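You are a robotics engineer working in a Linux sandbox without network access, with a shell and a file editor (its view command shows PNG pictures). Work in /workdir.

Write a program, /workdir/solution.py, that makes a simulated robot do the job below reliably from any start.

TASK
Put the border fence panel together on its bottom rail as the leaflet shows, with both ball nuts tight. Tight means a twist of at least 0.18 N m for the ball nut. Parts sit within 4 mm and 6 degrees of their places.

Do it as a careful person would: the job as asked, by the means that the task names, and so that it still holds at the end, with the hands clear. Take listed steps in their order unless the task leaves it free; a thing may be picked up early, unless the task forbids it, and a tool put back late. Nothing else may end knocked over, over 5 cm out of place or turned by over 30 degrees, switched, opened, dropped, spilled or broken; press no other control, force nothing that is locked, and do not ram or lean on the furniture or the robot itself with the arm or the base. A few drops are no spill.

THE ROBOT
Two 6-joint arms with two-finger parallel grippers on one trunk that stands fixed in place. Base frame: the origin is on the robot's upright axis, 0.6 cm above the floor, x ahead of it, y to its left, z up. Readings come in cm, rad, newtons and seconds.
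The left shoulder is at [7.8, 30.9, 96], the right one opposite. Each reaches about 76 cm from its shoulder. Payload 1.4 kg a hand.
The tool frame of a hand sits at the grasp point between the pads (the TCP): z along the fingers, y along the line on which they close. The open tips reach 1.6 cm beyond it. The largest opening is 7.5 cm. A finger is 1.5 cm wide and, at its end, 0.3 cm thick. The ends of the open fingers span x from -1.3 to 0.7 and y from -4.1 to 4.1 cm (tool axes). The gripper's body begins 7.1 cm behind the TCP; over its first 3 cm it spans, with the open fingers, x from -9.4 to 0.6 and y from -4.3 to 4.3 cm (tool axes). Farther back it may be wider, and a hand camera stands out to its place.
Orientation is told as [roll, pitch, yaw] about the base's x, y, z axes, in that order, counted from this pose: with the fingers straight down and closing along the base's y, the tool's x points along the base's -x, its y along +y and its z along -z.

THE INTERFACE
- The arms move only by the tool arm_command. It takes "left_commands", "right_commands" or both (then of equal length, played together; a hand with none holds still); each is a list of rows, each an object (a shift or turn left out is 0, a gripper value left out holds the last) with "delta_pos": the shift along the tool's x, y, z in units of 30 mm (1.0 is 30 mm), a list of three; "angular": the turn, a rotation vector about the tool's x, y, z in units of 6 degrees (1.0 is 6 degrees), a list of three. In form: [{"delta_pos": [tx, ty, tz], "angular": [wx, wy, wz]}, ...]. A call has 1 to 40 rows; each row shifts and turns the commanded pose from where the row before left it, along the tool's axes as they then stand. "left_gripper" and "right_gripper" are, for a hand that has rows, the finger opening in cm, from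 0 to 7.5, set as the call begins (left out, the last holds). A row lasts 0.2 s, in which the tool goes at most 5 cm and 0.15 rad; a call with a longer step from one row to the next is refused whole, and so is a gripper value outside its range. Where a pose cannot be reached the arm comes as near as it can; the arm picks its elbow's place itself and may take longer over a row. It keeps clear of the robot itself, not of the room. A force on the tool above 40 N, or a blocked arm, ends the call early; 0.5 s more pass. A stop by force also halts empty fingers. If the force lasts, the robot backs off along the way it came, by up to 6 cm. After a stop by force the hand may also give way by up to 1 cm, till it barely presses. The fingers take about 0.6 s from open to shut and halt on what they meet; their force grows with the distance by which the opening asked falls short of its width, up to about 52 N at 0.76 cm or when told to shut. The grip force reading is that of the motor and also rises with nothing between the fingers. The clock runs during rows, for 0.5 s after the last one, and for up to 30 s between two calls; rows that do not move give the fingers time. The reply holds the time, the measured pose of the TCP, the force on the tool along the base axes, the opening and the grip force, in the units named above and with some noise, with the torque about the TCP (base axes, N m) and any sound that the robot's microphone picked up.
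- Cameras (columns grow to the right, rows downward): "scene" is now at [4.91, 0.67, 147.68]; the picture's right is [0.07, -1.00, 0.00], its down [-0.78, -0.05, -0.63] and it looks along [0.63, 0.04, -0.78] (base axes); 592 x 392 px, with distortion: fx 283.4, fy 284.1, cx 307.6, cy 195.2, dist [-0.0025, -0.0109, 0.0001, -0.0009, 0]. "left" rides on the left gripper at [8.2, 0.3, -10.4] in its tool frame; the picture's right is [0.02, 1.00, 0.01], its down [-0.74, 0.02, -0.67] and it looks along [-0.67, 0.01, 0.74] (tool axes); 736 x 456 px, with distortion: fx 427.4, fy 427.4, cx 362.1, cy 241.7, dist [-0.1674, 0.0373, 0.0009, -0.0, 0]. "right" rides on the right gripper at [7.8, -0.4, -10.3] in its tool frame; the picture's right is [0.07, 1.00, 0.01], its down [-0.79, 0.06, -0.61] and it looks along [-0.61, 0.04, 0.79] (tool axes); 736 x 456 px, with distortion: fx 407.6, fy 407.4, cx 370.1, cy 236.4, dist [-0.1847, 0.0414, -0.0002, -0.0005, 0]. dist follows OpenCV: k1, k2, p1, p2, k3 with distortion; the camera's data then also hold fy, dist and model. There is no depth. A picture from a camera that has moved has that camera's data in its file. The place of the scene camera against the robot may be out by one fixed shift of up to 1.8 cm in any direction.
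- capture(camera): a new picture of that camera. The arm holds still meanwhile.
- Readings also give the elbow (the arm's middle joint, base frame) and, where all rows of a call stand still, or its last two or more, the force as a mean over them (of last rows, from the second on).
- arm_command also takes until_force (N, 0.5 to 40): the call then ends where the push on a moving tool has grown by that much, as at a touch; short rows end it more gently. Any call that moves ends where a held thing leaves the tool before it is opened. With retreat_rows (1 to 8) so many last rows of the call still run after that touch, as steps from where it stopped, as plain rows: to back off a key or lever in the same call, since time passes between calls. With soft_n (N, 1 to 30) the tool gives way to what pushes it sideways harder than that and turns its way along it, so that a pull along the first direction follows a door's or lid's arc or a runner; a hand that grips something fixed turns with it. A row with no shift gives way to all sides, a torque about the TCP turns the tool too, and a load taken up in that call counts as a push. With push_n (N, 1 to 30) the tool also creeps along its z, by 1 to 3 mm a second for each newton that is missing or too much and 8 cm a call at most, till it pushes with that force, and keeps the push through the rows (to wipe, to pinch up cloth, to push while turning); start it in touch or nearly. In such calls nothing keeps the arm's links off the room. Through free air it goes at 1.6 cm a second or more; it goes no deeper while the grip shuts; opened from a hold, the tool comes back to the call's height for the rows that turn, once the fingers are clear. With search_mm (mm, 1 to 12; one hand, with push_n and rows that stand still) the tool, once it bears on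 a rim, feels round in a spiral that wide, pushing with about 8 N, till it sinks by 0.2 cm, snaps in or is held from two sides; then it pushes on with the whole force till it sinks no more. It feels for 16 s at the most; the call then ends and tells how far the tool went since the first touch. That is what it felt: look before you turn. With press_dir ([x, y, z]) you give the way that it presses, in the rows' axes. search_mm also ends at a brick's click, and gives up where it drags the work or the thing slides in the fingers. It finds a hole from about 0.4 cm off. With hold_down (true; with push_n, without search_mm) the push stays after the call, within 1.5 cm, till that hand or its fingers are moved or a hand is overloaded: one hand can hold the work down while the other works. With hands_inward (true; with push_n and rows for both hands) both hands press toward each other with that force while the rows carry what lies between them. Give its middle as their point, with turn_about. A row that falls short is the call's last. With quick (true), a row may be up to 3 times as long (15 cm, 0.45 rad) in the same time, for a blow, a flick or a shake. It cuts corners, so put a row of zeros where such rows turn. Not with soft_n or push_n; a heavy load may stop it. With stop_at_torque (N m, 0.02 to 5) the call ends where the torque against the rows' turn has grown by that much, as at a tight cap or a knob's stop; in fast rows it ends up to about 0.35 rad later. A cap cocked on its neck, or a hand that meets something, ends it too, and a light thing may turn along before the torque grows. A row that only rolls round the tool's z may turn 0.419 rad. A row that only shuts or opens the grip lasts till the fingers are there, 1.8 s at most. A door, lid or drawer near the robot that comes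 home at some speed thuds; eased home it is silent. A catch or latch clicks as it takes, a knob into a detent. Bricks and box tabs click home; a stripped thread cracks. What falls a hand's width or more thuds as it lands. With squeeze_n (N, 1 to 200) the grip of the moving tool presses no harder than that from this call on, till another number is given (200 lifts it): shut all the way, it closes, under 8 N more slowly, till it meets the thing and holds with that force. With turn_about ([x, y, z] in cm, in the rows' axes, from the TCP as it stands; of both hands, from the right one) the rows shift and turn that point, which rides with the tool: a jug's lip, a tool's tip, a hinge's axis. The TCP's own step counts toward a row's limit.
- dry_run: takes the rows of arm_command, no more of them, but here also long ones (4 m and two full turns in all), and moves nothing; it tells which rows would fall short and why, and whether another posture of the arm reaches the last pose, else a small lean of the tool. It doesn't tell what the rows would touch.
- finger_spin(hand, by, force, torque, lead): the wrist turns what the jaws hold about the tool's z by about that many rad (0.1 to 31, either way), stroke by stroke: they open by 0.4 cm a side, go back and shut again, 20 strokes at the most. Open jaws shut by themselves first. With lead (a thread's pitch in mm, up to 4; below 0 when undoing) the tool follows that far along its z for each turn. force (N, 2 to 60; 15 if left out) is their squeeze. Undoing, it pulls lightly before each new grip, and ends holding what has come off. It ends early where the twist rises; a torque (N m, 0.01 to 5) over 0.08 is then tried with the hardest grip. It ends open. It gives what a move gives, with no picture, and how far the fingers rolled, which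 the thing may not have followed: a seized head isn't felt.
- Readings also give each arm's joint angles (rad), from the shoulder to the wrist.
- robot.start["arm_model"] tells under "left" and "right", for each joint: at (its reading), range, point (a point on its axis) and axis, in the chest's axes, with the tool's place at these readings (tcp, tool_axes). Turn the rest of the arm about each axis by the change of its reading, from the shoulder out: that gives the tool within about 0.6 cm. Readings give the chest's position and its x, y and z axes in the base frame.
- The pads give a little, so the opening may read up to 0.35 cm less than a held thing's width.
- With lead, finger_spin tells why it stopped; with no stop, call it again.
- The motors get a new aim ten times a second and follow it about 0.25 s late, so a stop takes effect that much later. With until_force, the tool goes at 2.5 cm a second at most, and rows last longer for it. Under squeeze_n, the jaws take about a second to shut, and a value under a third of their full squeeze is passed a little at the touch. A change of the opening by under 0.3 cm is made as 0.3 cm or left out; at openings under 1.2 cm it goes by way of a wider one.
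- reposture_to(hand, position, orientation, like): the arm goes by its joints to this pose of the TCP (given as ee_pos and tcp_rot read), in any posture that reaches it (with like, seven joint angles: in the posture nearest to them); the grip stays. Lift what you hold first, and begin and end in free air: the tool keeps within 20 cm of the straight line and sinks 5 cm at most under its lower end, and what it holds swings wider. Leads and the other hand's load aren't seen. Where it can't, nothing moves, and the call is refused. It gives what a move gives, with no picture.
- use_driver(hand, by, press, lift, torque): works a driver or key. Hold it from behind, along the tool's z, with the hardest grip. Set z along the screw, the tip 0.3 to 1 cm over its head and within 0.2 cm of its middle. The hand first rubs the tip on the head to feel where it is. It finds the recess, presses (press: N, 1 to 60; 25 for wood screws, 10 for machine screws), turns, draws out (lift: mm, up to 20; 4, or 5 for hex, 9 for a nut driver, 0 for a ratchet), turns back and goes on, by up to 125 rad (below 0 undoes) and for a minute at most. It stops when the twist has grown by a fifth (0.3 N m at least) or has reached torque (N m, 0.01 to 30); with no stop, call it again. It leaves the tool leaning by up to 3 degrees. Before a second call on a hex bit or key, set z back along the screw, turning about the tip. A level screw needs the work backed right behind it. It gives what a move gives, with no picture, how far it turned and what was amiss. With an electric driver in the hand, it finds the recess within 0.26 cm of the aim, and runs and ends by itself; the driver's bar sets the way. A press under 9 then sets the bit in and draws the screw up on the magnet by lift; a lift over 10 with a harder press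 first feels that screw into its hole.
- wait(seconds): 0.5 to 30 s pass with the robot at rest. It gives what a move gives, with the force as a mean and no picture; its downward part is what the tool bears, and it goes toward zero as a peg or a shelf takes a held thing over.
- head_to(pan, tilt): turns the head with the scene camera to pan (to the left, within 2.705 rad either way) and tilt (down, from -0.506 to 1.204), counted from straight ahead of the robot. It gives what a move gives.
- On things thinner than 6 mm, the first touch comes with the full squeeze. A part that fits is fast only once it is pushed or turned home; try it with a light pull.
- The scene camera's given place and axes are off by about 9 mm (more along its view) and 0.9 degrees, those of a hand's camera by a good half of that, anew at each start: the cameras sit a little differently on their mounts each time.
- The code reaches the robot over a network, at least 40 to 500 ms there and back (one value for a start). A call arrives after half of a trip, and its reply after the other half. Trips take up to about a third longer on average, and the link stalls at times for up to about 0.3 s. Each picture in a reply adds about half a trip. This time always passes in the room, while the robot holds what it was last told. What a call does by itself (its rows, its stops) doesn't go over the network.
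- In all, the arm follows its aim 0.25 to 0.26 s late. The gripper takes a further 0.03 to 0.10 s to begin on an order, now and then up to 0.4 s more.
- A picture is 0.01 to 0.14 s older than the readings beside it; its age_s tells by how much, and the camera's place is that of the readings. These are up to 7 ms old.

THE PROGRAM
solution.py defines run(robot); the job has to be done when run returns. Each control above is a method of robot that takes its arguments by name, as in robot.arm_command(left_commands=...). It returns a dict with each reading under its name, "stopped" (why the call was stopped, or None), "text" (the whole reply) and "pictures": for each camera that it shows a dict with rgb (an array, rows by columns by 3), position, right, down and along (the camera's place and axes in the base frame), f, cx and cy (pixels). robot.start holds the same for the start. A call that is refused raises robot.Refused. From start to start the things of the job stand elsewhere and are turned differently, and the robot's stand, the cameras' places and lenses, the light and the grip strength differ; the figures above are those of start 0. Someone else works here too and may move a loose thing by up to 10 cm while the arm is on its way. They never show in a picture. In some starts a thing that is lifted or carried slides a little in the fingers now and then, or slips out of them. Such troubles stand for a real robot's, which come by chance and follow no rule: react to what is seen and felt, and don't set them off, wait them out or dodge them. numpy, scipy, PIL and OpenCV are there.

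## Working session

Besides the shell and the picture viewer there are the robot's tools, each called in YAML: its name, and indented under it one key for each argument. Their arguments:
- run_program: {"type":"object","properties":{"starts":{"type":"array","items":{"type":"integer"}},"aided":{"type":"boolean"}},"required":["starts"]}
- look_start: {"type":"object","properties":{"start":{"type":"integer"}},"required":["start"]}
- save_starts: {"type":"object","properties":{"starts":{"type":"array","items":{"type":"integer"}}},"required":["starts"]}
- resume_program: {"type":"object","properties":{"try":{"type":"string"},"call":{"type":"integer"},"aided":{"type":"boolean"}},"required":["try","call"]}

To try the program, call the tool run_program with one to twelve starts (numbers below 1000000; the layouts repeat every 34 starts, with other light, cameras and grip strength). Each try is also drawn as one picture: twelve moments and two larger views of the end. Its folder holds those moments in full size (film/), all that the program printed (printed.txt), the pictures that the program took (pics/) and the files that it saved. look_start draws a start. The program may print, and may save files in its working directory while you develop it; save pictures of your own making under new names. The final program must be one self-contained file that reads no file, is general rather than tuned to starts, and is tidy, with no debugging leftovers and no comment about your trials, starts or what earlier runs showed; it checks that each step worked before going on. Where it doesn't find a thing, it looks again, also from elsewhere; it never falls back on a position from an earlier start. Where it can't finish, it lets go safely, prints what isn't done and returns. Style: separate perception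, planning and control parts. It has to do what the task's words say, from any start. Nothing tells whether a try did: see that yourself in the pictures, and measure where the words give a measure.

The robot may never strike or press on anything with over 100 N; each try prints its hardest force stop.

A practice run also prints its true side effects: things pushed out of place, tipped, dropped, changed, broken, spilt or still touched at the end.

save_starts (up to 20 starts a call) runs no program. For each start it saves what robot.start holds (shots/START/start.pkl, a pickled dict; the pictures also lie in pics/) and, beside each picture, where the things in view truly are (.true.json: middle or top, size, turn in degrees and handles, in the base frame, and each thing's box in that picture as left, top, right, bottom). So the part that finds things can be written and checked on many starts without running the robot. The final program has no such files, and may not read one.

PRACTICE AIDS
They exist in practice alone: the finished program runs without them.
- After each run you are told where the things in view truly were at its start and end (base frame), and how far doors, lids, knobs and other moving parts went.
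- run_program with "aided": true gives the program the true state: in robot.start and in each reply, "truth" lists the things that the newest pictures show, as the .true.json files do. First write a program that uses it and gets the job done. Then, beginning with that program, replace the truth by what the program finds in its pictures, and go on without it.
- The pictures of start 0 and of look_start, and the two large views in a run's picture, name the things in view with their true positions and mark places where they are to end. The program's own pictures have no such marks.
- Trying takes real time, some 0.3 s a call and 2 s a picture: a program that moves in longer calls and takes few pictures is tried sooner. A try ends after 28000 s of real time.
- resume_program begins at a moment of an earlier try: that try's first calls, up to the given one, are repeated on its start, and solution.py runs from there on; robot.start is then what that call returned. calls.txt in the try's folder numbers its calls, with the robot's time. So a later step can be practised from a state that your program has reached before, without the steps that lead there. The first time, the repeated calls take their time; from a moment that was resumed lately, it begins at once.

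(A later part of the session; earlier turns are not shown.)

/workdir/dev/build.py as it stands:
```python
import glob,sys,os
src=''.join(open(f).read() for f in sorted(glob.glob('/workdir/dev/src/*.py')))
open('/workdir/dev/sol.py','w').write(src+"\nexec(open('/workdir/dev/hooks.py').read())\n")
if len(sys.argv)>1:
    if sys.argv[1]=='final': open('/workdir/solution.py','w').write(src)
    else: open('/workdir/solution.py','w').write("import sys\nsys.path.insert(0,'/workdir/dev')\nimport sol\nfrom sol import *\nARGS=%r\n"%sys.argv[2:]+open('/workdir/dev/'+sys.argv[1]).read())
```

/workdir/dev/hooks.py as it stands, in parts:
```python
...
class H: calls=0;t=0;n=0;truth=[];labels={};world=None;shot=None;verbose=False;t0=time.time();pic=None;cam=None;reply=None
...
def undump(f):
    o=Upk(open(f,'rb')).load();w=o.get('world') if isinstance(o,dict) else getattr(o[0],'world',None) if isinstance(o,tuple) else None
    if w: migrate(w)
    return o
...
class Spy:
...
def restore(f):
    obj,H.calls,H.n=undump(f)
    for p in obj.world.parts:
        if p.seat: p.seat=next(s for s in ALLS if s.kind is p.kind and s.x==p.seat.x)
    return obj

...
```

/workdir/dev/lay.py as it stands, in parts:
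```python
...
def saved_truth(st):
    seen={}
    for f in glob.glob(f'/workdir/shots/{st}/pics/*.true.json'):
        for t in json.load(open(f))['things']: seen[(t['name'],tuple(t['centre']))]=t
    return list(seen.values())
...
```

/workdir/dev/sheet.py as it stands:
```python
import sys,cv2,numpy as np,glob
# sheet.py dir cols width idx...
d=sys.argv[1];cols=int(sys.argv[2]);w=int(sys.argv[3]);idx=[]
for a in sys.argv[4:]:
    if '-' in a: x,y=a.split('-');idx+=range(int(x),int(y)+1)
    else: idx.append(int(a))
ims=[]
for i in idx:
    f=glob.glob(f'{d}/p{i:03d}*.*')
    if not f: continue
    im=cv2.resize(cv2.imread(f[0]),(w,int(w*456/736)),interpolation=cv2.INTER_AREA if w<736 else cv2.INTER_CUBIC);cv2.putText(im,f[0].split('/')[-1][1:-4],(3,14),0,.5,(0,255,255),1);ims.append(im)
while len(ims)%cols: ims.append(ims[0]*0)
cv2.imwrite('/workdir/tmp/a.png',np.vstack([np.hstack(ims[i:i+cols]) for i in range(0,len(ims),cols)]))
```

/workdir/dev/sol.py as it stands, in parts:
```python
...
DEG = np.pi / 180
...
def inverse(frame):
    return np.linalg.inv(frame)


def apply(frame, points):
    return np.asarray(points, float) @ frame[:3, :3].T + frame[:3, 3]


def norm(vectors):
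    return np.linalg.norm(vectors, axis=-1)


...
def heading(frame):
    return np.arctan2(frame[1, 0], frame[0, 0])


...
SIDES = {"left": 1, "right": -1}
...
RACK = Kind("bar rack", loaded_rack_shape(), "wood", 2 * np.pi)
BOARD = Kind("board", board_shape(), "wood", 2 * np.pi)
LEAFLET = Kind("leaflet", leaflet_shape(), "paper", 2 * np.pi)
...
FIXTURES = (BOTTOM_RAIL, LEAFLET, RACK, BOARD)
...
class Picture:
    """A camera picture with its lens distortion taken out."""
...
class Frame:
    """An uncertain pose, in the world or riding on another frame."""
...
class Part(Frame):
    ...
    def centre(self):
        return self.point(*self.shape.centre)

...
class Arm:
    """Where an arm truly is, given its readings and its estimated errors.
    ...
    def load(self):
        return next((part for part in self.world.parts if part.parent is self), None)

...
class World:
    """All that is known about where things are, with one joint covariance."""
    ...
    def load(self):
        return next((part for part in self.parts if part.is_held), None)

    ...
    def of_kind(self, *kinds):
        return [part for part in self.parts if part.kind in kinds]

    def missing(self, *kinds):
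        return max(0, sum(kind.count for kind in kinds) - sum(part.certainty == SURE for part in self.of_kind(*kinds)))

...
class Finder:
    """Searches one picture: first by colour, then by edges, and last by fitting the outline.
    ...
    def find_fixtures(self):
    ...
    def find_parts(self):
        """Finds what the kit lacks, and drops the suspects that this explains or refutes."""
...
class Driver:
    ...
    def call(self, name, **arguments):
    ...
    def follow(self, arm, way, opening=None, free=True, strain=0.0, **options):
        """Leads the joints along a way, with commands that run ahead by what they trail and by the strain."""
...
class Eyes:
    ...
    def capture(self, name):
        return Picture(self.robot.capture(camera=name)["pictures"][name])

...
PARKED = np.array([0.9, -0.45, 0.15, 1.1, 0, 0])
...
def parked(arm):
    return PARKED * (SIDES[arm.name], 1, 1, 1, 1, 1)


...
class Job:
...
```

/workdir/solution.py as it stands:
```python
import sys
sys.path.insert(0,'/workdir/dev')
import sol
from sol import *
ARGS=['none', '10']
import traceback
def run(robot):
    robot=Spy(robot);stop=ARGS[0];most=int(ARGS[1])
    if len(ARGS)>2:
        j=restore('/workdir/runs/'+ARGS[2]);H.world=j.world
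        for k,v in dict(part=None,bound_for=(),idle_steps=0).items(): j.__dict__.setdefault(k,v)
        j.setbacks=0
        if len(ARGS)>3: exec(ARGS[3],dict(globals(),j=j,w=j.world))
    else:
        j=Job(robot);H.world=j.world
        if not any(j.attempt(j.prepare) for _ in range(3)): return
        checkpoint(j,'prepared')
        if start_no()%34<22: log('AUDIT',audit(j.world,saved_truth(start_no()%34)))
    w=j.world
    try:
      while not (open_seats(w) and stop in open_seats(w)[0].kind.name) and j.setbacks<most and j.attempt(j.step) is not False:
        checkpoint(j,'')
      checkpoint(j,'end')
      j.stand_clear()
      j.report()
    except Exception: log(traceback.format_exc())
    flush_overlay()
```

```bash
cd /workdir/dev; ./S 038 | cut -c1-420
```

```text
038_start1 [72] k 1.040/1.034 worst 0.4; +nut[55. -6.] 79; +nut[ 33. -13.] 80
  sh sh sh po_ DRAG@159 <168 picket shoe did not come along> DRAG@175 <189 picket shoe did not come along> DRAG@216 <229 picket shoe did not come along> pl! tw <906 twisted picket is not to be seen where it was> <1156 left arm finds no way> <1157 left arm finds no way> <1158 left arm finds no way> <1159 left arm finds no way> <1160 left arm finds no way> <1161 left arm finds no way> <1161 left arm finds no way> t=455
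038_start14 [103] k 0.962/0.963 worst 0.2; MISS picket shoe [46. 46.]; MISS picket shoe [30. 29.]; MISS picket shoe [40.  9.]; MISS picket shoe [24. 38.]; MISS bud finial [39. -4.]; +shoe??[52. 14.] 0; +nut[ 43. -39.] 
  po po t=2374 2776s
038_start21 [66] k 1.003/1.000 worst 0.2; +nut[ 29. -57.] 79; +nut[ 30. -27.] 79
  sh sh sh DRAG@144 <152 picket shoe is not to be seen where it was> DRAG@153 DRAG@163 <170 picket shoe is not to be seen where it was> DRAG@171 <182 picket shoe did not come along> pl tw tw3 po po3 t=4918 6603s
038_start3 [54] k 0.941/0.938 worst 0.4; +nut[ 58. -39.] 78; +finial[ 70. -38.] 1
  sh sh sh sh pl pl tw tw po po_ po to_ to nu3 <581 !!stopped in row 6 (left hand): the held thing left the tool> nu_ nu fi2 fi fi fi t=1663 2597s
038_start34 [62] k 0.988/0.988 worst 1.7; +nut[ 66. -21.] 79; +nut[ 36. -32.] 79
  sh sh sh DRAG@142 sh pl3 pl tw tw! po po to nu t=1073 1605s
038_start42 [64] k 1.040/1.041 worst 0.3; +nut[ 65. -23.] 79; +nut[ 32. -35.] 65
  sh sh sh sh pl pl tw tw po po to nu nu_ nu2 fi fi fi fi t=1555 2539s
038_start47 [61] k 1.052/1.050 worst 0.4; +nut[ 37. -45.] 79; +nut[ 20. -26.] 79
  sh sh sh DRAG@133 <147 picket shoe did not come along> <149 !!None heard: thud, thud, thud, thud> pl tw tw4 po po t=4760 6040s
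038_start50 [63] k 0.986/0.984 worst 0.4; +nut[ 50. -14.] 79; +nut[ 57. -53.] 80
  sh sh sh sh pl pl3 tw tw po po to5 nu nu_ nu fi fi fi fi t=1535 2297s
```

```bash
cd /workdir/dev; python3 - <<'E'
from sol import *
j=restore('/workdir/runs/038_start14/ck_103.pkl');w=j.world
print(w.front[:3,3],heading(w.front)/DEG,w.rail.centre,heading(w.rail.pose)/DEG)
for p in w.parts: print(p.kind.name,p.certainty,p.centre.round(),round(heading(p.pose)/DEG),end='; ')
E
head -12 ../runs/038_start14/log.txt | cut -c1-330 | grep scene; python3 sheet.py ../runs/038_start14 1 1100 0
```

```text
[44.34  9.41 73.63] -100.22139481081096 [54.68  6.46 76.2 ] -79.81425999216262
bottom rail 2 [55.  6. 76.] -80; leaflet 2 [80. 10. 87.] -89; bar rack 2 [42. 39. 76.] -91; board 2 [ 53. -26.  75.] -80; punched top rail 2 [ 51. -17.  77.] -170; picket shoe 0 [52. 14. 75.] -93; end post 2 [42. 35. 84.] -91; plain picket 2 [52. 47. 85.] -91; twisted picket 2 [51. 36. 86.] -91; twisted picket 2 [52. 41. 86.] -92; plain picket 2 [51. 30. 85.] -91; end post 2 [42. 43. 84.] -91; bud finial 2 [ 49. -25.  78.] -123; bud finial 2 [ 72. -32.  77.] -156; bud finial 2 [ 47. -30.  78.] -140; ball nut 2 [ 43. -39.  77.] 58; ball nut 2 [ 67. -38.  76.] -132; [4 14] pic 0 scene  bo:0.97/3 !le:0.82/14 ba:0.81/6 !bo:0.79/2 !po:0.86/2 !po:0.80/2 !tw:0.95/1 !pl:0.91/1 !pl:0.90/1 !tw:0.87/1 pu:0.90/12 !fi:0.94/0 !fi:0.90/1 !fi:0.85/1 !fi:0.72/8 !nu:0.97/0 !nu:0.79/1 !sh:0.76/2 !nu:0.62/0 !nu:0.66/5 !nu:0.60/2 !sh:0.57/0
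[34 93] pic 11 scene  !bo:0.95/2 !ba:0.89/3 !bo:0.96/0 po:0.82/4 pl:0.98/1 tw:0.95/3 tw:0.94/2 pl:0.95/4 po:0.96/1
```

View /workdir/tmp/a.png

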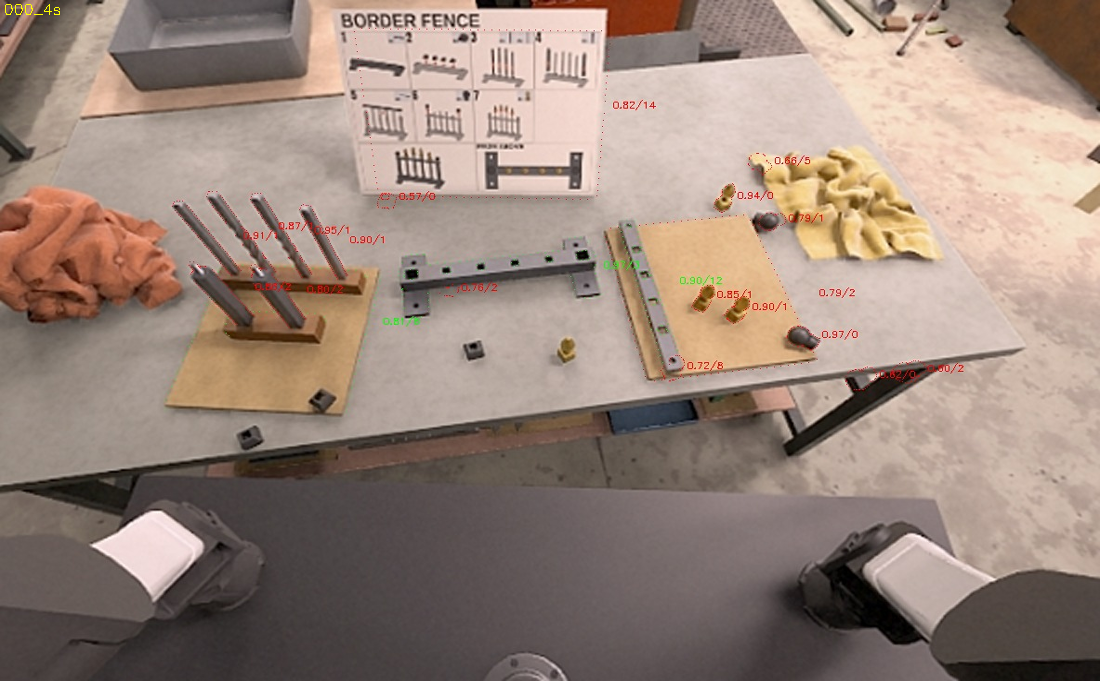

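```bash
cd /workdir/dev; cat g1.py; cat > e15.py <<'E'
def run(robot):
    robot=Spy(robot);j=Job(robot);H.world=j.world
    for arm in j.world.arms.values():
        drawn_in = np.r_[arm.joints[0], PARKED[1:]]
        j.driver.follow(arm, np.r_[np.linspace(arm.joints, drawn_in, 8), np.linspace(drawn_in, parked(arm), 14)])
    j.driver.call("wait", seconds=0.5);j.eyes.capture('scene')
E
python3 build.py e15.py; ls -d ../runs/*/raw/000.pkl | wc -l; for d in ../runs/0[23]*; do ls $d/p000_*s.jpg >/dev/null 2>&1 && echo -n "${d##*/} "; done
```

```text
import sys
from rawlib import *
def scene_of(st):
    if os.path.exists(f'/workdir/runs/020_start{st}'):
        w,pic,_,_=raw(f'020_start{st}/',0) if 0 else raw2(f'/workdir/runs/020_start{st}')
        w0=w;w=World();s=pickle.load(open(f'/workdir/shots/{st}/start.pkl','rb'))
        for h in SIDES: w.arms[h]=Arm(w,h,s,s['pictures'][h]);w.arms[h].joints=w.arms[h].command=w0.arms[h].joints
    else:
        s=pickle.load(open(f'/workdir/shots/{st}/start.pkl','rb'));w=World()
        for h in SIDES: w.arms[h]=Arm(w,h,s,s['pictures'][h])
        pic=Picture(s['pictures']['scene'])
    w.head=Frame(w,pic.told_pose,[1.1,1.1,1.3,.01,.01,.01]);return w,pic
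def raw2(d):
    d=undump(d+'/raw/000.pkl');m=dict(d['meta']);m['rgb']=cv2.imdecode(d['png'],1);return d['world'],Picture(m),0,0
def scene_world(st):
    w,pic=scene_of(st)
    t=time.time();f=Finder(w,pic,w.head);f.find_fixtures();t1=time.time()
    if w.rail and not os.environ.get('FIX'): f.find_parts()
    return w,pic,f,(t1-t,time.time()-t1)
if __name__=='__main__':
  ims=[]
  for st in map(int,sys.argv[1:]):
    H.labels={};w,pic,f,ts=scene_world(st);tr=saved_truth(st);r=[t for t in tr if t['name']=='bottom rail'][0]
    out=[]
    if w.rail:
        off=np.array(r['centre'])-w.rail.centre;used=set()
        for t in tr if not os.environ.get('FIX') else []:
            p=min(w.of_kind(BOTTOM_RAIL,*LOOSE_KINDS),key=lambda p:norm(p.centre+off-t['centre']));dd=norm(p.centre+off-t['centre'])
            if dd>2.5: out.append('MISS %s %s'%(t['name'].split()[-1],np.round(t['centre'][:2])))
            else:
                used.add(p)
                if p.kind.name!=t['name']: out.append('%s as %s'%(t['name'],p.kind.name))
                elif abs(lean(p.pose)/DEG-t['tilt'])>25: out.append('%s lean %.0f'%(t['name'],lean(p.pose)/DEG))
        out+=['+%s%s %s'%(p.kind.name.split()[-1],'' if p.kind in FIXTURES else p.centre[:2].round(),H.labels[p][1]) for p in w.parts if p not in used and p.kind not in FIXTURES]
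    print(st,'%.0f+%.0fs k %.3f/%.3f'%(*ts,w.size,r['size'][0]/32),'; '.join(out),flush=True)
    im=overlay(w,pic,w.head,things=w.parts,zoom=2,labels=H.labels)
    for lo,hi in w.clutter: cv2.line(im,*[tuple((2*f.pixels(np.array([lo[0]+1.2,y,w.bench]))).astype(int)) for y in(lo[1],hi[1])],(255,0,255))
    if getattr(w,'front',None) is not None: cv2.line(im,*[tuple((2*f.pixels(apply(w.front,(x,0,0)))).astype(int)) for x in(-50,50)],(0,255,255))
    im=im[60:660,100:1100].copy();cv2.putText(im,str(st),(5,25),0,.8,(0,255,255),2);ims.append(im)
  n=2 if len(ims)<7 else 3
  while len(ims)%n: ims.append(ims[0]*0)
  im=np.vstack([np.hstack(ims[i:i+n]) for i in range(0,len(ims),n)])
  cv2.imwrite('/workdir/tmp/a.png',im if n==2 else cv2.resize(im,None,fx=.66,fy=.66,interpolation=cv2.INTER_AREA))
43
021_start0 021_start13 021_start6 022_start1 022_start13 022_start17 022_start19 022_start2 022_start4 023_start10 023_start12 023_start8 024_start10 024_start12 024_start16 024_start8 029_start10 029_start12 036_start0 036_start10 036_start13 036_start16 036_start2 036_start8 038_start1 038_start14 038_start21 038_start3 038_start34 038_start42 038_start47 038_start50 
```

```bash
cd /workdir/dev; export OMP_NUM_THREADS=1; cat > g5.py <<'E'
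# scene perception on the first picture of runs: g5.py [fix] run..
from sol import *
import sys
def scene_world(run,parts=True):
    d=undump('/workdir/runs/%s/raw/000.pkl'%run);st=int(run.split('start')[1])%34;pic=Picture(dict(d['meta'],rgb=cv2.imdecode(d['png'],1)))
    w=World();s=pickle.load(open('/workdir/shots/0/start.pkl','rb'))
    for h in SIDES: a=w.arms[h]=Arm(w,h,s,s['pictures'][h]);a.joints=a.command=parked(a)
    w.head=Frame(w,pic.told_pose,[1.1,1.1,1.3,.01,.01,.01]);H.labels={}
    f=Finder(w,pic,w.head);f.find_fixtures()
    if parts and not w.missing(*FIXTURES): f.find_parts()
    return w,pic,f,st
if __name__=='__main__':
  fix=sys.argv[1]=='fix'
  for run in sys.argv[1+fix:]:
    run=run.split('/')[-1];w,pic,f,st=scene_world(run,not fix)
    if w.missing(*FIXTURES): print(run,'missing fixtures');continue
    F=inverse(w.front);le=F@w.of_kind(LEAFLET)[0].pose;r=F@w.rail.pose
    o='le %3.0f %3.0f %3.0fdeg rail %3.0f %3.0f %3.0fdeg boards %s'%(*le[:2,3],heading(le)/DEG,*r[:2,3],heading(r)/DEG,' '.join('%.0f'%apply(F@b.pose,b.shape.solids[0]*w.size)[:,1].min() for b in w.of_kind(RACK,BOARD)))
    if not fix and st<22:
        tr=saved_truth(st);off=[t for t in tr if t['name']=='bottom rail'][0]['centre']-w.rail.centre
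        o+=''.join(' MISS %s%s'%(t['name'].split()[-1],np.round(t['centre'][:2])) for t in tr if min(norm(p.centre+off-t['centre']) for p in w.parts)>2.5)
    print(run.replace('start',''),o,flush=True)
E
R=$(ls -d ../runs/020_* ../runs/02[124]_* ../runs/036* ../runs/038*); echo $R | xargs -n 19 -P 2 python3 g5.py fix 2>&1 | paste - - | cut -c1-150
```

```text
024_10 le   2  44  -2deg rail   0  23  -7deg boards 4 2	020_1 le  -2  44  -2deg rail   0  21   5deg boards 5 6
024_12 le   1  44  11deg rail   0  20  -2deg boards 5 5	020_13 le  -5  41 -10deg rail   0  20   5deg boards 4 5
024_16 le  -1  42  -5deg rail   0  19  -0deg boards 4 6	020_2 le  -3  47  -8deg rail   0  20   1deg boards 5 4
024_8 le   3  42  -5deg rail  -0  24   2deg boards 3 4	020_21 le  -2  41  -2deg rail   0  23  -0deg boards 5 3
036_0 le   2  43  -1deg rail  -0  19  -3deg boards 4 9	020_3 le   1  43 -11deg rail  -0  22  15deg boards 6 6
036_10 le   2  44  -2deg rail   0  23  -7deg boards 4 2	020_5 le  -4  45 -10deg rail   0  16  -3deg boards 4 4
036_13 le  -5  41 -10deg rail   0  20   5deg boards 4 5	020_6 le   3  40   2deg rail   0  23  -6deg boards 5 2
020_7 le  -2  45 -13deg rail   0  25   3deg boards 6 4	036_16 le  -1  42  -5deg rail   0  19  -0deg boards 4 6
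020_8 le   3  42  -5deg rail   0  24   2deg boards 3 4	036_2 le  -3  47  -7deg rail   0  20   2deg boards 5 6
020_9 le  -2  45  -3deg rail   0  20  -9deg boards 2 8	036_8 le   3  42  -5deg rail  -0  24   2deg boards 3 4
021_0 le   2  43  -1deg rail   0  19  -3deg boards 4 9	038_1 le  -2  44  -2deg rail  -0  21   5deg boards 5 6
021_13 le  -5  41 -10deg rail   0  20   5deg boards 4 5	038_14 le  -7  31  11deg rail   0  12  21deg boards -22 -3
021_6 le   3  40   2deg rail   0  23  -6deg boards 5 2	038_21 le  -2  40  -2deg rail   0  23  -0deg boards 5 3
022_1 le   1  44  -3deg rail  -0  21   5deg boards 5 6	038_3 le   1  43 -11deg rail   0  22  15deg boards 5 6
022_13 le  -5  41 -10deg rail   0  20   5deg boards 4 5	038_34 le   2  44  -3deg rail   0  20  -3deg boards 4 9
022_17 le   6  40  -3deg rail  -0  24   4deg boards 5 3	038_42 le   3  41  -3deg rail  -0  23   2deg boards 2 3
022_19 le  -2  40   2deg rail   0  25   3deg boards 3 4	038_47 le  -5  41  -8deg rail  -0  21   6deg boards 4 7
022_2 le  -3  47  -7deg rail   0  20   2deg boards 5 6	038_50 le  -0  43  -6deg rail  -0  19  -0deg boards 4 6
022_4 le  -1  47  -6deg rail   0  24  17deg boards 6 3	
```

```bash
cd /workdir/dev; ls; wc src/*
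```

```text
J
L
R
S
__pycache__
a1.py
a2.py
a3.py
a4.py
a5.py
a6.py
a7.py
base.py
build.py
crop.py
d1.py
d2.py
draw.py
e1.py
e10.py
e11.py
e12.py
e13.py
e14.py
e15.py
e2.py
e3.py
e4.py
e5.py
e6.py
e7.py
e8.py
e9.py
ed.py
f1.py
f2.py
f3.py
g1.py
g2.py
g3.py
g4.py
g5.py
h1.py
h2.py
h3.py
h4.py
h5.py
hooks.py
k1.py
k2.py
k3.py
lay.py
rawlib.py
sheet.py
sol.py
sol_v1.py
src
src_v1
src_v2
t.py
t1.py
t2.py
t3.py
t4.py
t5.py
t6.py
t7.py
t8.py
t9.py
vis0.py
   448   2477  19145 src/10_model.py
   270   1739  14548 src/20_outline.py
   493   2699  23750 src/30_belief.py
   367   2587  22273 src/40_finder.py
   145    814   7474 src/50_plan.py
   346   2307  19091 src/52_moves.py
    70    385   3123 src/53_order.py
   144    853   7603 src/55_views.py
   207   1176  10713 src/60_driver.py
    86    429   4139 src/65_eyes.py
   346   1722  16891 src/70_skills.py
   184    747   8145 src/80_job.py
  3106  17935 156895 total
```

```bash
cd /workdir/dev; cat src/40_finder.py
```

```text
# =============================================================================
# Perception: finding things whose places are not known
# =============================================================================

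CLOSE_VIEW = 42.0
LOOK_ALIKES = ((POST,), (PLAIN, TWISTED), (TOP_RAIL,), (FINIAL,), (SHOE, NUT))


def bench_grid(world, step, low=(14, -85), high=(95, 85)):
    """Points on the bench and its boards, as far as an arm can reach and a little more."""
    xs, ys = np.meshgrid(*(np.arange(first, last, step) for first, last in zip(low, high)))
    points = np.c_[xs.ravel(), ys.ravel(), np.zeros(xs.size)]
    points = points[np.hypot(points[:, 0] - 6, np.abs(points[:, 1]) - 30) < 90]
    points[:, 2] = world.support(points)
    return points


@dataclass
class Guess:
    """Where a thing may be, with spreads in world axes about its middle, and what it stands in or on."""
    kind: Kind
    place: np.ndarray
    spread: tuple
    holder: Frame
    merit: float = 0.0


class Finder:
    """Searches one picture: first by colour, then by edges, and last by fitting the outline.

    The unknown parts are those that this picture has not borne out; they are looked for anew.
    """

    def __init__(self, world, picture, camera, unknown=()):
        self.world, self.picture, self.camera, self.unknown = world, picture, camera, list(unknown)
        self.is_close, self.to_eye = camera is not world.head, inverse(camera.pose)
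        self.pixel = 1.15 * (camera.pose[2, 3] - world.bench + 4) / picture.focal
        self.edges = picture.edge_maps((0, 0), picture.valid.shape[::-1])
        self.warmth, self.masks = self._colours()

    def pixels(self, points):
        return self.picture.project(apply(self.to_eye, points))

    def cells(self, points):
        """Row and column of the points; those outside the picture fall on its rim."""
        pixels, (rows, columns) = self.pixels(points) + 0.5, self.picture.valid.shape
        return pixels[..., 1].clip(0, rows - 1).astype(int), pixels[..., 0].clip(0, columns - 1).astype(int)

    def window(self, width):
        return np.ones((int(width / self.pixel) | 1,) * 2, np.uint8)

    def uncovered(self, boards=False):
        """Which pixels show neither the robot nor a known thing."""
        world, eye, mask = self.world, self.camera.pose, self.picture.valid.astype(np.uint8)
        solids = [apply(part.pose, solid * part.size) for part in world.parts if part not in self.unknown
                  for solid in part.shape.solids[int(part.kind in (RACK, BOARD) and not boards):]]
        solids += [apply(world.table.pose, list(itertools.product(*zip(low + (0, 2, 1), high - (0, 2, 3)))))
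                   for low, high in world.clutter] + ROBOT_BODY.solids[:1]
        for arm in world.arms.values():
            solids += [apply(arm.pose, solid) for solid in hand_shape(arm.opening).solids]
            if arm is not self.camera.parent:
                solids += [centre + ring(0, radius + 0.5, sides=12) @ eye[:3, :3].T
                           for centre, radius in zip(*arm.spheres(arm.joints, arm.opening))]
        for solid in solids:
            if ((solid - eye[:3, 3]) @ eye[:3, 2]).min() > 1:
                cv2.fillConvexPoly(mask, cv2.convexHull(np.round(self.pixels(solid)).astype(np.int32)), 0)
        return cv2.erode(mask, np.ones((3, 3), np.uint8)) > 0

    def _colours(self):
        """How warm each pixel is and which material it may show, judged against the colour of the bench."""
        rgb = cv2.GaussianBlur(self.picture.rgb, (0, 0), 0.7)
        spots = bench_grid(self.world, 1.0, (28, -60), (80, 60))
        cells = self.cells(spots[self.world.inside_boards(spots) < 0])
        samples = rgb[cells][self.uncovered()[cells]]
        red, green, blue = samples.T
        samples = samples[(green > 55) & (2 * green > red + blue) & (red < 1.35 * blue)]
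        shade = rgb / (np.median(samples, axis=0) if len(samples) > 20 else np.median(rgb)) + 0.03
        red, green, blue = np.moveaxis(shade, 2, 0)
        light, warmth = shade.mean(axis=2), (red - blue) / (red + blue)
        purple = cv2.GaussianBlur((red + blue - 2 * green) / (3 * light), (0, 0), 0.7)
        darkness = light / cv2.morphologyEx(light, cv2.MORPH_CLOSE, self.window(9))
        glow = warmth - cv2.morphologyEx(warmth, cv2.MORPH_OPEN, self.window(5))
        iron = ((darkness < 0.75) & (warmth < 0.12)) | ((darkness < 0.5) & (warmth < 0.3))
        return warmth, {
            "iron": iron, "steel": iron | ((purple > 0.012) & (warmth < 0.15) & (light < 1.3)),
            "brass": (warmth > 0.3) & (glow > 0.07) & (purple < 0.05), "wood": warmth > 0.14,
            "paper": cv2.erode(darkness, self.window(8)) < 0.75,
            "bench": (np.abs(warmth) < 0.08) & (darkness > 0.6) & (light > 0.35)}

    def colour_shares(self, spots, offsets, mask, least):
        """Which spots have enough of these offsets on the mask: 1 is right, -1 wrong and 0 covered."""
        index, right, wrong = np.arange(len(spots)), np.zeros(len(spots)), np.zeros(len(spots))
        for some in np.split(offsets, (1, 4)):
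            values = mask[self.cells(spots[index, None] + some)]
            right[index] += (values > 0).sum(axis=1)
            wrong[index] += (values < 0).sum(axis=1)
            index = index[wrong[index] <= 2 + right[index]]
        shares = right / (right + wrong + 1)
        return np.where((right > 0.35 * len(offsets)) & (shares > least), shares, 0)

    def edge_merits(self, kind, turned, spots, edges):
        """How well the outline of a thing with these axes meets the picture's edges at each spot."""
        size, merits = self.world.size_of(kind), np.zeros(len(spots))
        tiles = np.floor(spots[:, :2] / (90 * self.pixel)) @ (1, 1000)
        for tile in np.unique(tiles):
            some = spots[tiles == tile]
            seen = self.to_eye @ shift(*some.mean(axis=0)) @ turned
            points, normals = OutlineFitter(self.picture, kind.shape, seen, size, np.eye(7), Screen()).outline(np.zeros(7))
            if len(points) > 15:
                few = np.searchsorted(np.cumsum(emphasis(normals)), np.linspace(0.01, 0.99, 50))
                ways = np.round(np.arctan2(normals[few, 1], normals[few, 0]) / np.pi * EDGE_DIRECTIONS).astype(int)
                cells = self.cells(some[:, None] + apply(turned, points[few] * size))
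                merits[tiles == tile] = edges[(ways % EDGE_DIRECTIONS, *cells)].mean(axis=1)
        return merits

    def spots_for(self, kind, step):
        spots, eye = bench_grid(self.world, step), self.camera.pose[:3, 3]
        if kind in LOOSE_KINDS:
            spots = spots[self.world.inside_bench(spots) > -0.5]
            for leaflet in self.world.of_kind(LEAFLET):
                along, back, _ = apply(inverse(leaflet.pose), spots).T
                spots = spots[(np.abs(along) > 19) | (back < 0)]
        else:
            spots[:, 2] = self.world.bench
            if kind is not BOTTOM_RAIL:
                spots = spots[norm(spots - self.world.rail.centre) < 48]
        return spots[norm(spots - eye) < CLOSE_VIEW + kind.shape.extent.max() / 2] if self.is_close else spots

    def guesses(self, kind, leaning, most):
        """The likeliest places for a thing of this kind that rests with this lean."""
        world, size = self.world, self.world.size_of(kind)
        rest = kind.resting(leaning, size)
        length = np.abs(rest[:2, :3] * kind.shape.extent).max()
        step = max(0.3, length / 45)
        turn_step = min(2 * step / length, 0.3 if self.is_close else 0.4)
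        if kind.period > np.pi:
            yaws = heading(world.rail.pose) + np.arange(-0.6, 0.6, turn_step)
        else:
            yaws = np.arange(0, kind.period if np.sin(leaning) < 0.1 else 2 * np.pi, turn_step) - np.pi
        mask = np.where(self.masks[kind.material], 1, -1).astype(np.int8) * self.uncovered(kind is BOARD)
        edges = np.array([cv2.dilate(each, self.window(1.3 * step)) for each in self.edges])
        spots = self.spots_for(kind, step) + 0.6 * UP * (kind is TOP_RAIL)
        near_material = cv2.dilate((mask > 0).astype(np.uint8), self.window(1 + length / 10))
        spots = spots[near_material[self.cells(spots + apply(rest, kind.shape.centre * size))] > 0]
        found = [np.zeros((0, 5))]
        for yaw in yaws:
            turned = turn(Z, yaw) @ rest
            shares = self.colour_shares(spots, apply(turned, kind.shape.core * size), mask, 0.6)
            good = np.flatnonzero(shares)
            merits = self.edge_merits(kind, turned, spots[good], edges) + 0.3 * shares[good]
            found.append(np.c_[spots[good], np.full(len(good), yaw), merits])
        found, chosen = np.concatenate(found), []
        while len(found) and len(chosen) < most and found[:, 4].max() > 0.45:
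            best = found[found[:, 4].argmax()]
            chosen.append(best)
            is_crowded = sum(norm(each[:2] - best[:2]) < 2 for each in chosen) > self.is_close
            is_alike = is_crowded | (np.abs(wrap(found[:, 3] - best[3], np.ptp(yaws) + turn_step)) < 1.5 * turn_step)
            found = found[~((norm(found[:, :2] - best[:2]) < 2) & is_alike)]
        return [Guess(kind, shift(*each[:3]) @ turn(Z, each[3]) @ rest,
                      self.spread_at(kind, each[:3], step, turn_step), world.table) for each in chosen]

    def spread_at(self, kind, spot, step, turn_step):
        """Small things may lean on a board's edge, and the top rail on whatever is under it."""
        height, tilt = 0.03, 0.003
        if kind is TOP_RAIL:
            height, tilt = 0.6, 0.05
        elif kind is LEAFLET:
            tilt = 0.03
        elif kind in (SHOE, NUT, FINIAL):
            height, tilt = (0.35, 0.17) if abs(self.world.inside_boards(spot)) < 2 else (0.04, 0.015)
        return step, step, height, tilt, tilt, 0.6 * turn_step

    def over_edge(self, guess):
        """The same guess, but tipped over the edge of the nearest board."""
        world, eye, foot = self.world, self.camera.pose[:3, 3], guess.place[:3, 3]
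        inward = unit(world.inside_boards(foot + np.eye(3)) - world.inside_boards(foot - np.eye(3)))
        foot = eye + (foot - eye) * (world.bench + 0.55 - eye[Z]) / (foot - eye)[Z]
        place = shift(*foot) @ from_twist(np.r_[0, 0, 0, 0.42 * np.cross(inward, UP)]) @ pose(guess.place[:3, :3])
        return Guess(guess.kind, place, (0.35, 0.35, 0.1, 0.07, 0.07, 0.25), guess.holder)

    def hunch_guesses(self, kind):
        """Where a lost part may have stayed behind. What is let go of over its seat may hang above that."""
        height = {NUT: 0.6, FINIAL: 0.4, TOP_RAIL: 1.5, **dict.fromkeys(BARS, 1.0)}.get(kind, 0.05)
        spread = (0.4, 0.4, height, 0.03, 0.03, 0.5 / kind.shape.extent[0])
        return [Guess(kind, place, spread, self.world.rail) for lost, place in self.world.hunches if lost is kind]

    def rack_guesses(self, kind):
        holes = [(x, 0) for x in RACK_POSTS] if kind is POST else [(x, RACK_DEPTH) for x in RACK_PICKETS]
        return [Guess(kind, rack.pose @ shift(*self.world.size * np.r_[hole, RACK_FLOOR]),
                      (0.15, 0.15, 0.05, 0.006, 0.006, 0.01), rack) for rack in self.world.of_kind(RACK) for hole in holes]

    def all_guesses(self, kinds, fallen=False):
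        """Guesses for things as they are laid out, or for bars that have fallen over."""
        for kind in kinds:
            may_lie = kind not in BARS and (self.is_close or kind is not SHOE)
            for leaning in kind.leans if fallen else (0, *kind.leans * may_lie):
                for guess in self.guesses(kind, leaning, 2 + 2 * kind.count):
                    yield guess
                    if kind is SHOE and not leaning and abs(self.world.inside_boards(guess.place[:3, 3])) < 2:
                        yield self.over_edge(guess)
            if not fallen:
                yield from self.hunch_guesses(kind) + (self.rack_guesses(kind) if kind in BARS else [])

    def share_in_view(self, part):
        return self.world.share_in_view(self.picture, self.camera.pose, self.camera.parent, part, self.unknown)

    def share_on_material(self, part, mask=True):
        points = apply(part.pose, part.shape.core * self.world.size)
        return (self.masks[part.kind.material] & mask)[self.cells(points)].mean()

    def is_gone(self, part, mask=True):
        """Whether the picture clearly shows that nothing of the kind is where the part should be."""
        is_near = not self.is_close or norm(part.centre - self.camera.pose[:3, 3]) < CLOSE_VIEW
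        return is_near and self.share_in_view(part) > 0.8 and self.share_on_material(part, mask) < 0.15

    def block_redness(self, rack):
        """How much redder the blocks of a rack in this pose look than its board."""
        rows = [(0, RACK_TOP), (RACK_DEPTH, RACK_TOP), (-6, BOARD_THICKNESS), (-9, BOARD_THICKNESS)]
        points = np.array([(x, y, z) for y, z in rows for x in np.linspace(-6.5, 6.5, 20)])
        red, green, _ = self.picture.rgb[self.cells(apply(rack, points * self.world.size))].T
        blocks, board = np.percentile(((red - green) / (red + green + 1)).reshape(2, -1), 70, axis=1)
        return blocks - board

    def has_room(self, guess, centre, others):
        """Whether a thing with this middle keeps out of the other parts, and out of the rack's blocks."""
        for rack in self.world.of_kind(RACK):
            spot, boxes = apply(inverse(rack.pose), centre)[:2] / rack.size, rack.shape.boxes[1:, :, :2]
            if guess.holder is not rack and ((boxes[:, 0] < spot) & (spot < boxes[:, 1])).all(axis=1).any():
                return False
        return all(norm((centre - other.centre)[:2]) > 0.42 * (guess.kind.width + other.kind.width) for other in others)

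    def try_out(self, guess, least=np.inf):
        """Fits a guess and notes its merit. With enough of it, the thing joins the world."""
        world, kind = self.world, guess.kind
        others = [other for other in world.of_kind(*[kind] if guess.holder is world.rail else LOOSE_KINDS)
                  if other not in self.unknown and not other.is_held]
        part = Part(world, kind, guess.place, guess.holder)
        part.loosen(guess.spread, shift(*part.centre))
        share = self.share_in_view(part)
        fit = world.match(self.picture, self.camera, part) if share > (0.5 if self.is_close else 0.3) else None
        guess.merit = 0
        if fit and fit.shown > 0.4:
            centre = apply(part.pose @ from_twist(fit.change), part.shape.centre * world.size)
            if kind in FIXTURES or self.has_room(guess, centre, others):
                is_fallen = lean(guess.place) > 0.5 and not (kind is NUT and lean(guess.place) > 1)
                oddness = 2 * is_fallen + (kind in BARS and guess.holder is world.table) + (guess.holder is world.rail)
                guess.merit = fit.merit - 0.2 * (1 - fit.shown) - 0.06 * oddness
        if fit and kind is RACK:
            guess.merit += np.clip(5 * self.block_redness(part.pose @ from_twist(fit.change)), 0, 0.3) - 0.3
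        if guess.merit < least:
            return world.forget(part)
        if guess.holder is world.table:
            part.loosen((8, 8, 0, 0, 0, 0.3 * (kind in FIXTURES)), shift(*part.centre))
        if self.is_close or kind is TOP_RAIL:
            part.note_sighting(self.camera)
        if part.certainty and kind not in (LEAFLET, BOARD):
            return world.accept(fit)
        return world.tie(part, self.camera, fit)

    def lacks(self, kinds):
        """From afar, look-alikes are only told apart by their number, and one too many is kept in mind."""
        known = [part for part in self.world.of_kind(*kinds) if part not in self.unknown]
        spare = SHOE in kinds and not self.is_close and self.world.missing(*kinds) > 0
        return len(known) < sum(kind.count for kind in kinds) + spare

    def find(self, kinds, guesses, least):
        """Adopts the best of the guesses, as long as the kit lacks things of these kinds."""
        guesses = list(guesses) if self.lacks(kinds) else []
        for guess in guesses:
            self.try_out(guess)
        for guess in sorted(guesses, key=lambda each: -each.merit):
            if guess.merit > least and self.lacks([guess.kind] if self.is_close else kinds):
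                self.try_out(guess, least)
        self.to_eye = inverse(self.camera.pose)

    def find_front(self):
        """The bench's front edge, as a frame before the rail with x along the edge and y onto the bench."""
        yaws, gaps = (each.ravel() for each in np.meshgrid(np.arange(-0.6, 0.6, 0.01), np.arange(12, 40, 0.3)))
        frames = self.world.rail.pose @ turn(Z, yaws) @ shift(y=-gaps)
        along, inward, _, middle = np.moveaxis(frames[:, None, :3], -1, 0)
        line = middle + along * np.linspace(-62, 62, 50)[:, None]
        run = self.pixels(line[:, 30]) - self.pixels(line[:, 20])
        ways = np.round(np.arctan2(run[:, 0], -run[:, 1]) / np.pi * EDGE_DIRECTIONS).astype(int) % EDGE_DIRECTIONS
        on_bench = sum(self.masks["bench"][self.cells(line + depth * inward)] for depth in (1, 2.5, 4.5)) / 3
        shown = self.uncovered()[self.cells(line)]
        contrast = norm(self.picture.rgb[self.cells(line + inward)] - self.picture.rgb[self.cells(line - inward)])
        merits = self.edges[(ways[:, None], *self.cells(line))] * on_bench ** 2 * contrast / (contrast + 15)
        return frames[np.argmax((merits * shown).sum(axis=1) / (shown.sum(axis=1) + 8) - 0.004 * gaps)]

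    def _trace_side(self, board, frame, side, slack, shown):
        """How far the board reaches toward one side of a frame, and how clearly its edge shows there."""
        size, (low, high) = self.world.size, board.shape.boxes[0, :, :2]
        reach, ahead, _, behind = np.roll(np.r_[high, -low], -side) * size
        frame = frame @ turn(Z, side * QUARTER)
        height = BOARD_THICKNESS * size * (apply(inverse(frame), self.camera.pose[:3, 3])[0] < reach)
        outs = np.arange(reach - slack, reach + slack, 0.08)
        points = apply(frame, shift(outs[:, None], np.linspace(1.5 - behind, ahead - 1.5, 30), height)[..., :3, 3])
        inner, outer, beyond = (self.picture.sample(self.pixels(points + out * frame[:3, 0]), self.warmth)
                                for out in (-1.5 * self.pixel, 1.5 * self.pixel, 4.0))
        usable = shown[self.cells(points)]
        steps = (inner - np.abs(outer)).clip(0, 0.4) * (outer < 0.6 * inner) * np.where(beyond < 0.6 * inner, 1, 0.4)
        steps = (steps * usable).sum(axis=1) / (usable.sum(axis=1) + 6)
        return (outs[steps.argmax()] if steps.max() > 0.07 else reach) / size, steps.max()

    def trace_boards(self, slack):
        """Finds the edges of the boards, whose sizes vary, within this distance of where they are thought to be."""
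        shown = self.uncovered()
        for board in self.world.of_kind(RACK, BOARD):
            yaws = np.arange(-0.2, 0.2, 0.01) if board.kind is BOARD and not self.is_close else [0.0]
            sides = np.array([[self._trace_side(board, board.pose @ turn(Z, yaw), side, slack, shown)
                               for side in range(4)] for yaw in yaws])
            best = sides[..., 1].sum(axis=1).argmax()
            board.correct([0, 0, 0, 0, 0, yaws[best]])
            if board.kind is RACK:
                sides[best, ::2, 0] = RACK.shape.extent[0] / 2
            board.shape = board_shape(sides[best, :, 0], board.kind is RACK)

    def find_fixtures(self):
        world = self.world
        for kind in FIXTURES:
            if world.missing(kind) and (world.rail or kind is BOTTOM_RAIL):
                self.find([kind], self.guesses(kind, 0, 4), 0.2 if kind is LEAFLET else 0.3)
            world.rail = next(iter(world.of_kind(BOTTOM_RAIL)), None)
        if world.front is None and not world.missing(*FIXTURES):
            self.trace_boards(7)
            world.front = self.find_front()
            self.find_clutter()

    def find_clutter(self):
        """Notes the cloths, which are all that is large, warm in colour and not a board."""
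        cloth = (self.masks["wood"] & self.uncovered(boards=True)).astype(np.uint8)
        cloth = cv2.morphologyEx(cv2.morphologyEx(cloth, cv2.MORPH_CLOSE, self.window(1.5)), cv2.MORPH_OPEN, self.window(5))
        spots = bench_grid(self.world, 2.5)
        spots = spots[(cloth[self.cells(spots + 2 * UP)] > 0) & (np.abs(spots[:, 1]) > 15)]
        for x in np.unique(spots[:, 0]):
            ys = np.sort(spots[spots[:, 0] == x, 1])
            for run in np.split(ys, np.flatnonzero(np.diff(ys) > 3) + 1):
                self.world.clutter.append((np.r_[x - 1.2, run[0] - 0.5, 0], np.r_[x + 1.2, run[-1] + 0.5, 6]))

    def find_parts(self):
        """Finds what the kit lacks, and drops the suspects that this explains or refutes."""
        world, least = self.world, 0.62 if self.is_close else 0.5
        for part in world.suspects if not self.is_close else []:
            world.forget(part)
        for kinds in LOOK_ALIKES:
            if kinds[0] in BARS:
                self.find(kinds, (guess for kind in kinds for guess in self.rack_guesses(kind)), least + 0.06)
        for kinds in LOOK_ALIKES:
            self.find(kinds, self.all_guesses(kinds), least)
            standing = [part for part in world.of_kind(*kinds) if lean(part.pose) < 0.5]
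            if kinds[0] in BARS and len(standing) < sum(kind.count for kind in kinds):
                self.find(kinds, self.all_guesses(kinds, fallen=True), least)
        unexplained = self.uncovered()
        for part in self.unknown:
            heirs = [other for other in world.of_kind(*LOOSE_KINDS)
                     if other not in self.unknown and norm(other.centre - part.centre) < 2.5]
            for heir in heirs:
                heir.setbacks = part.setbacks
            if heirs or self.is_gone(part, unexplained):
                world.forget(part)
        world.hunches = [hunch for hunch in world.hunches if world.missing(hunch[0])]
        for part in world.unsure:
            kinds = next(kinds for kinds in LOOK_ALIKES if part.kind in kinds)
            if not world.missing(*([part.kind] if part.certainty else kinds)):
                world.forget(part)
```

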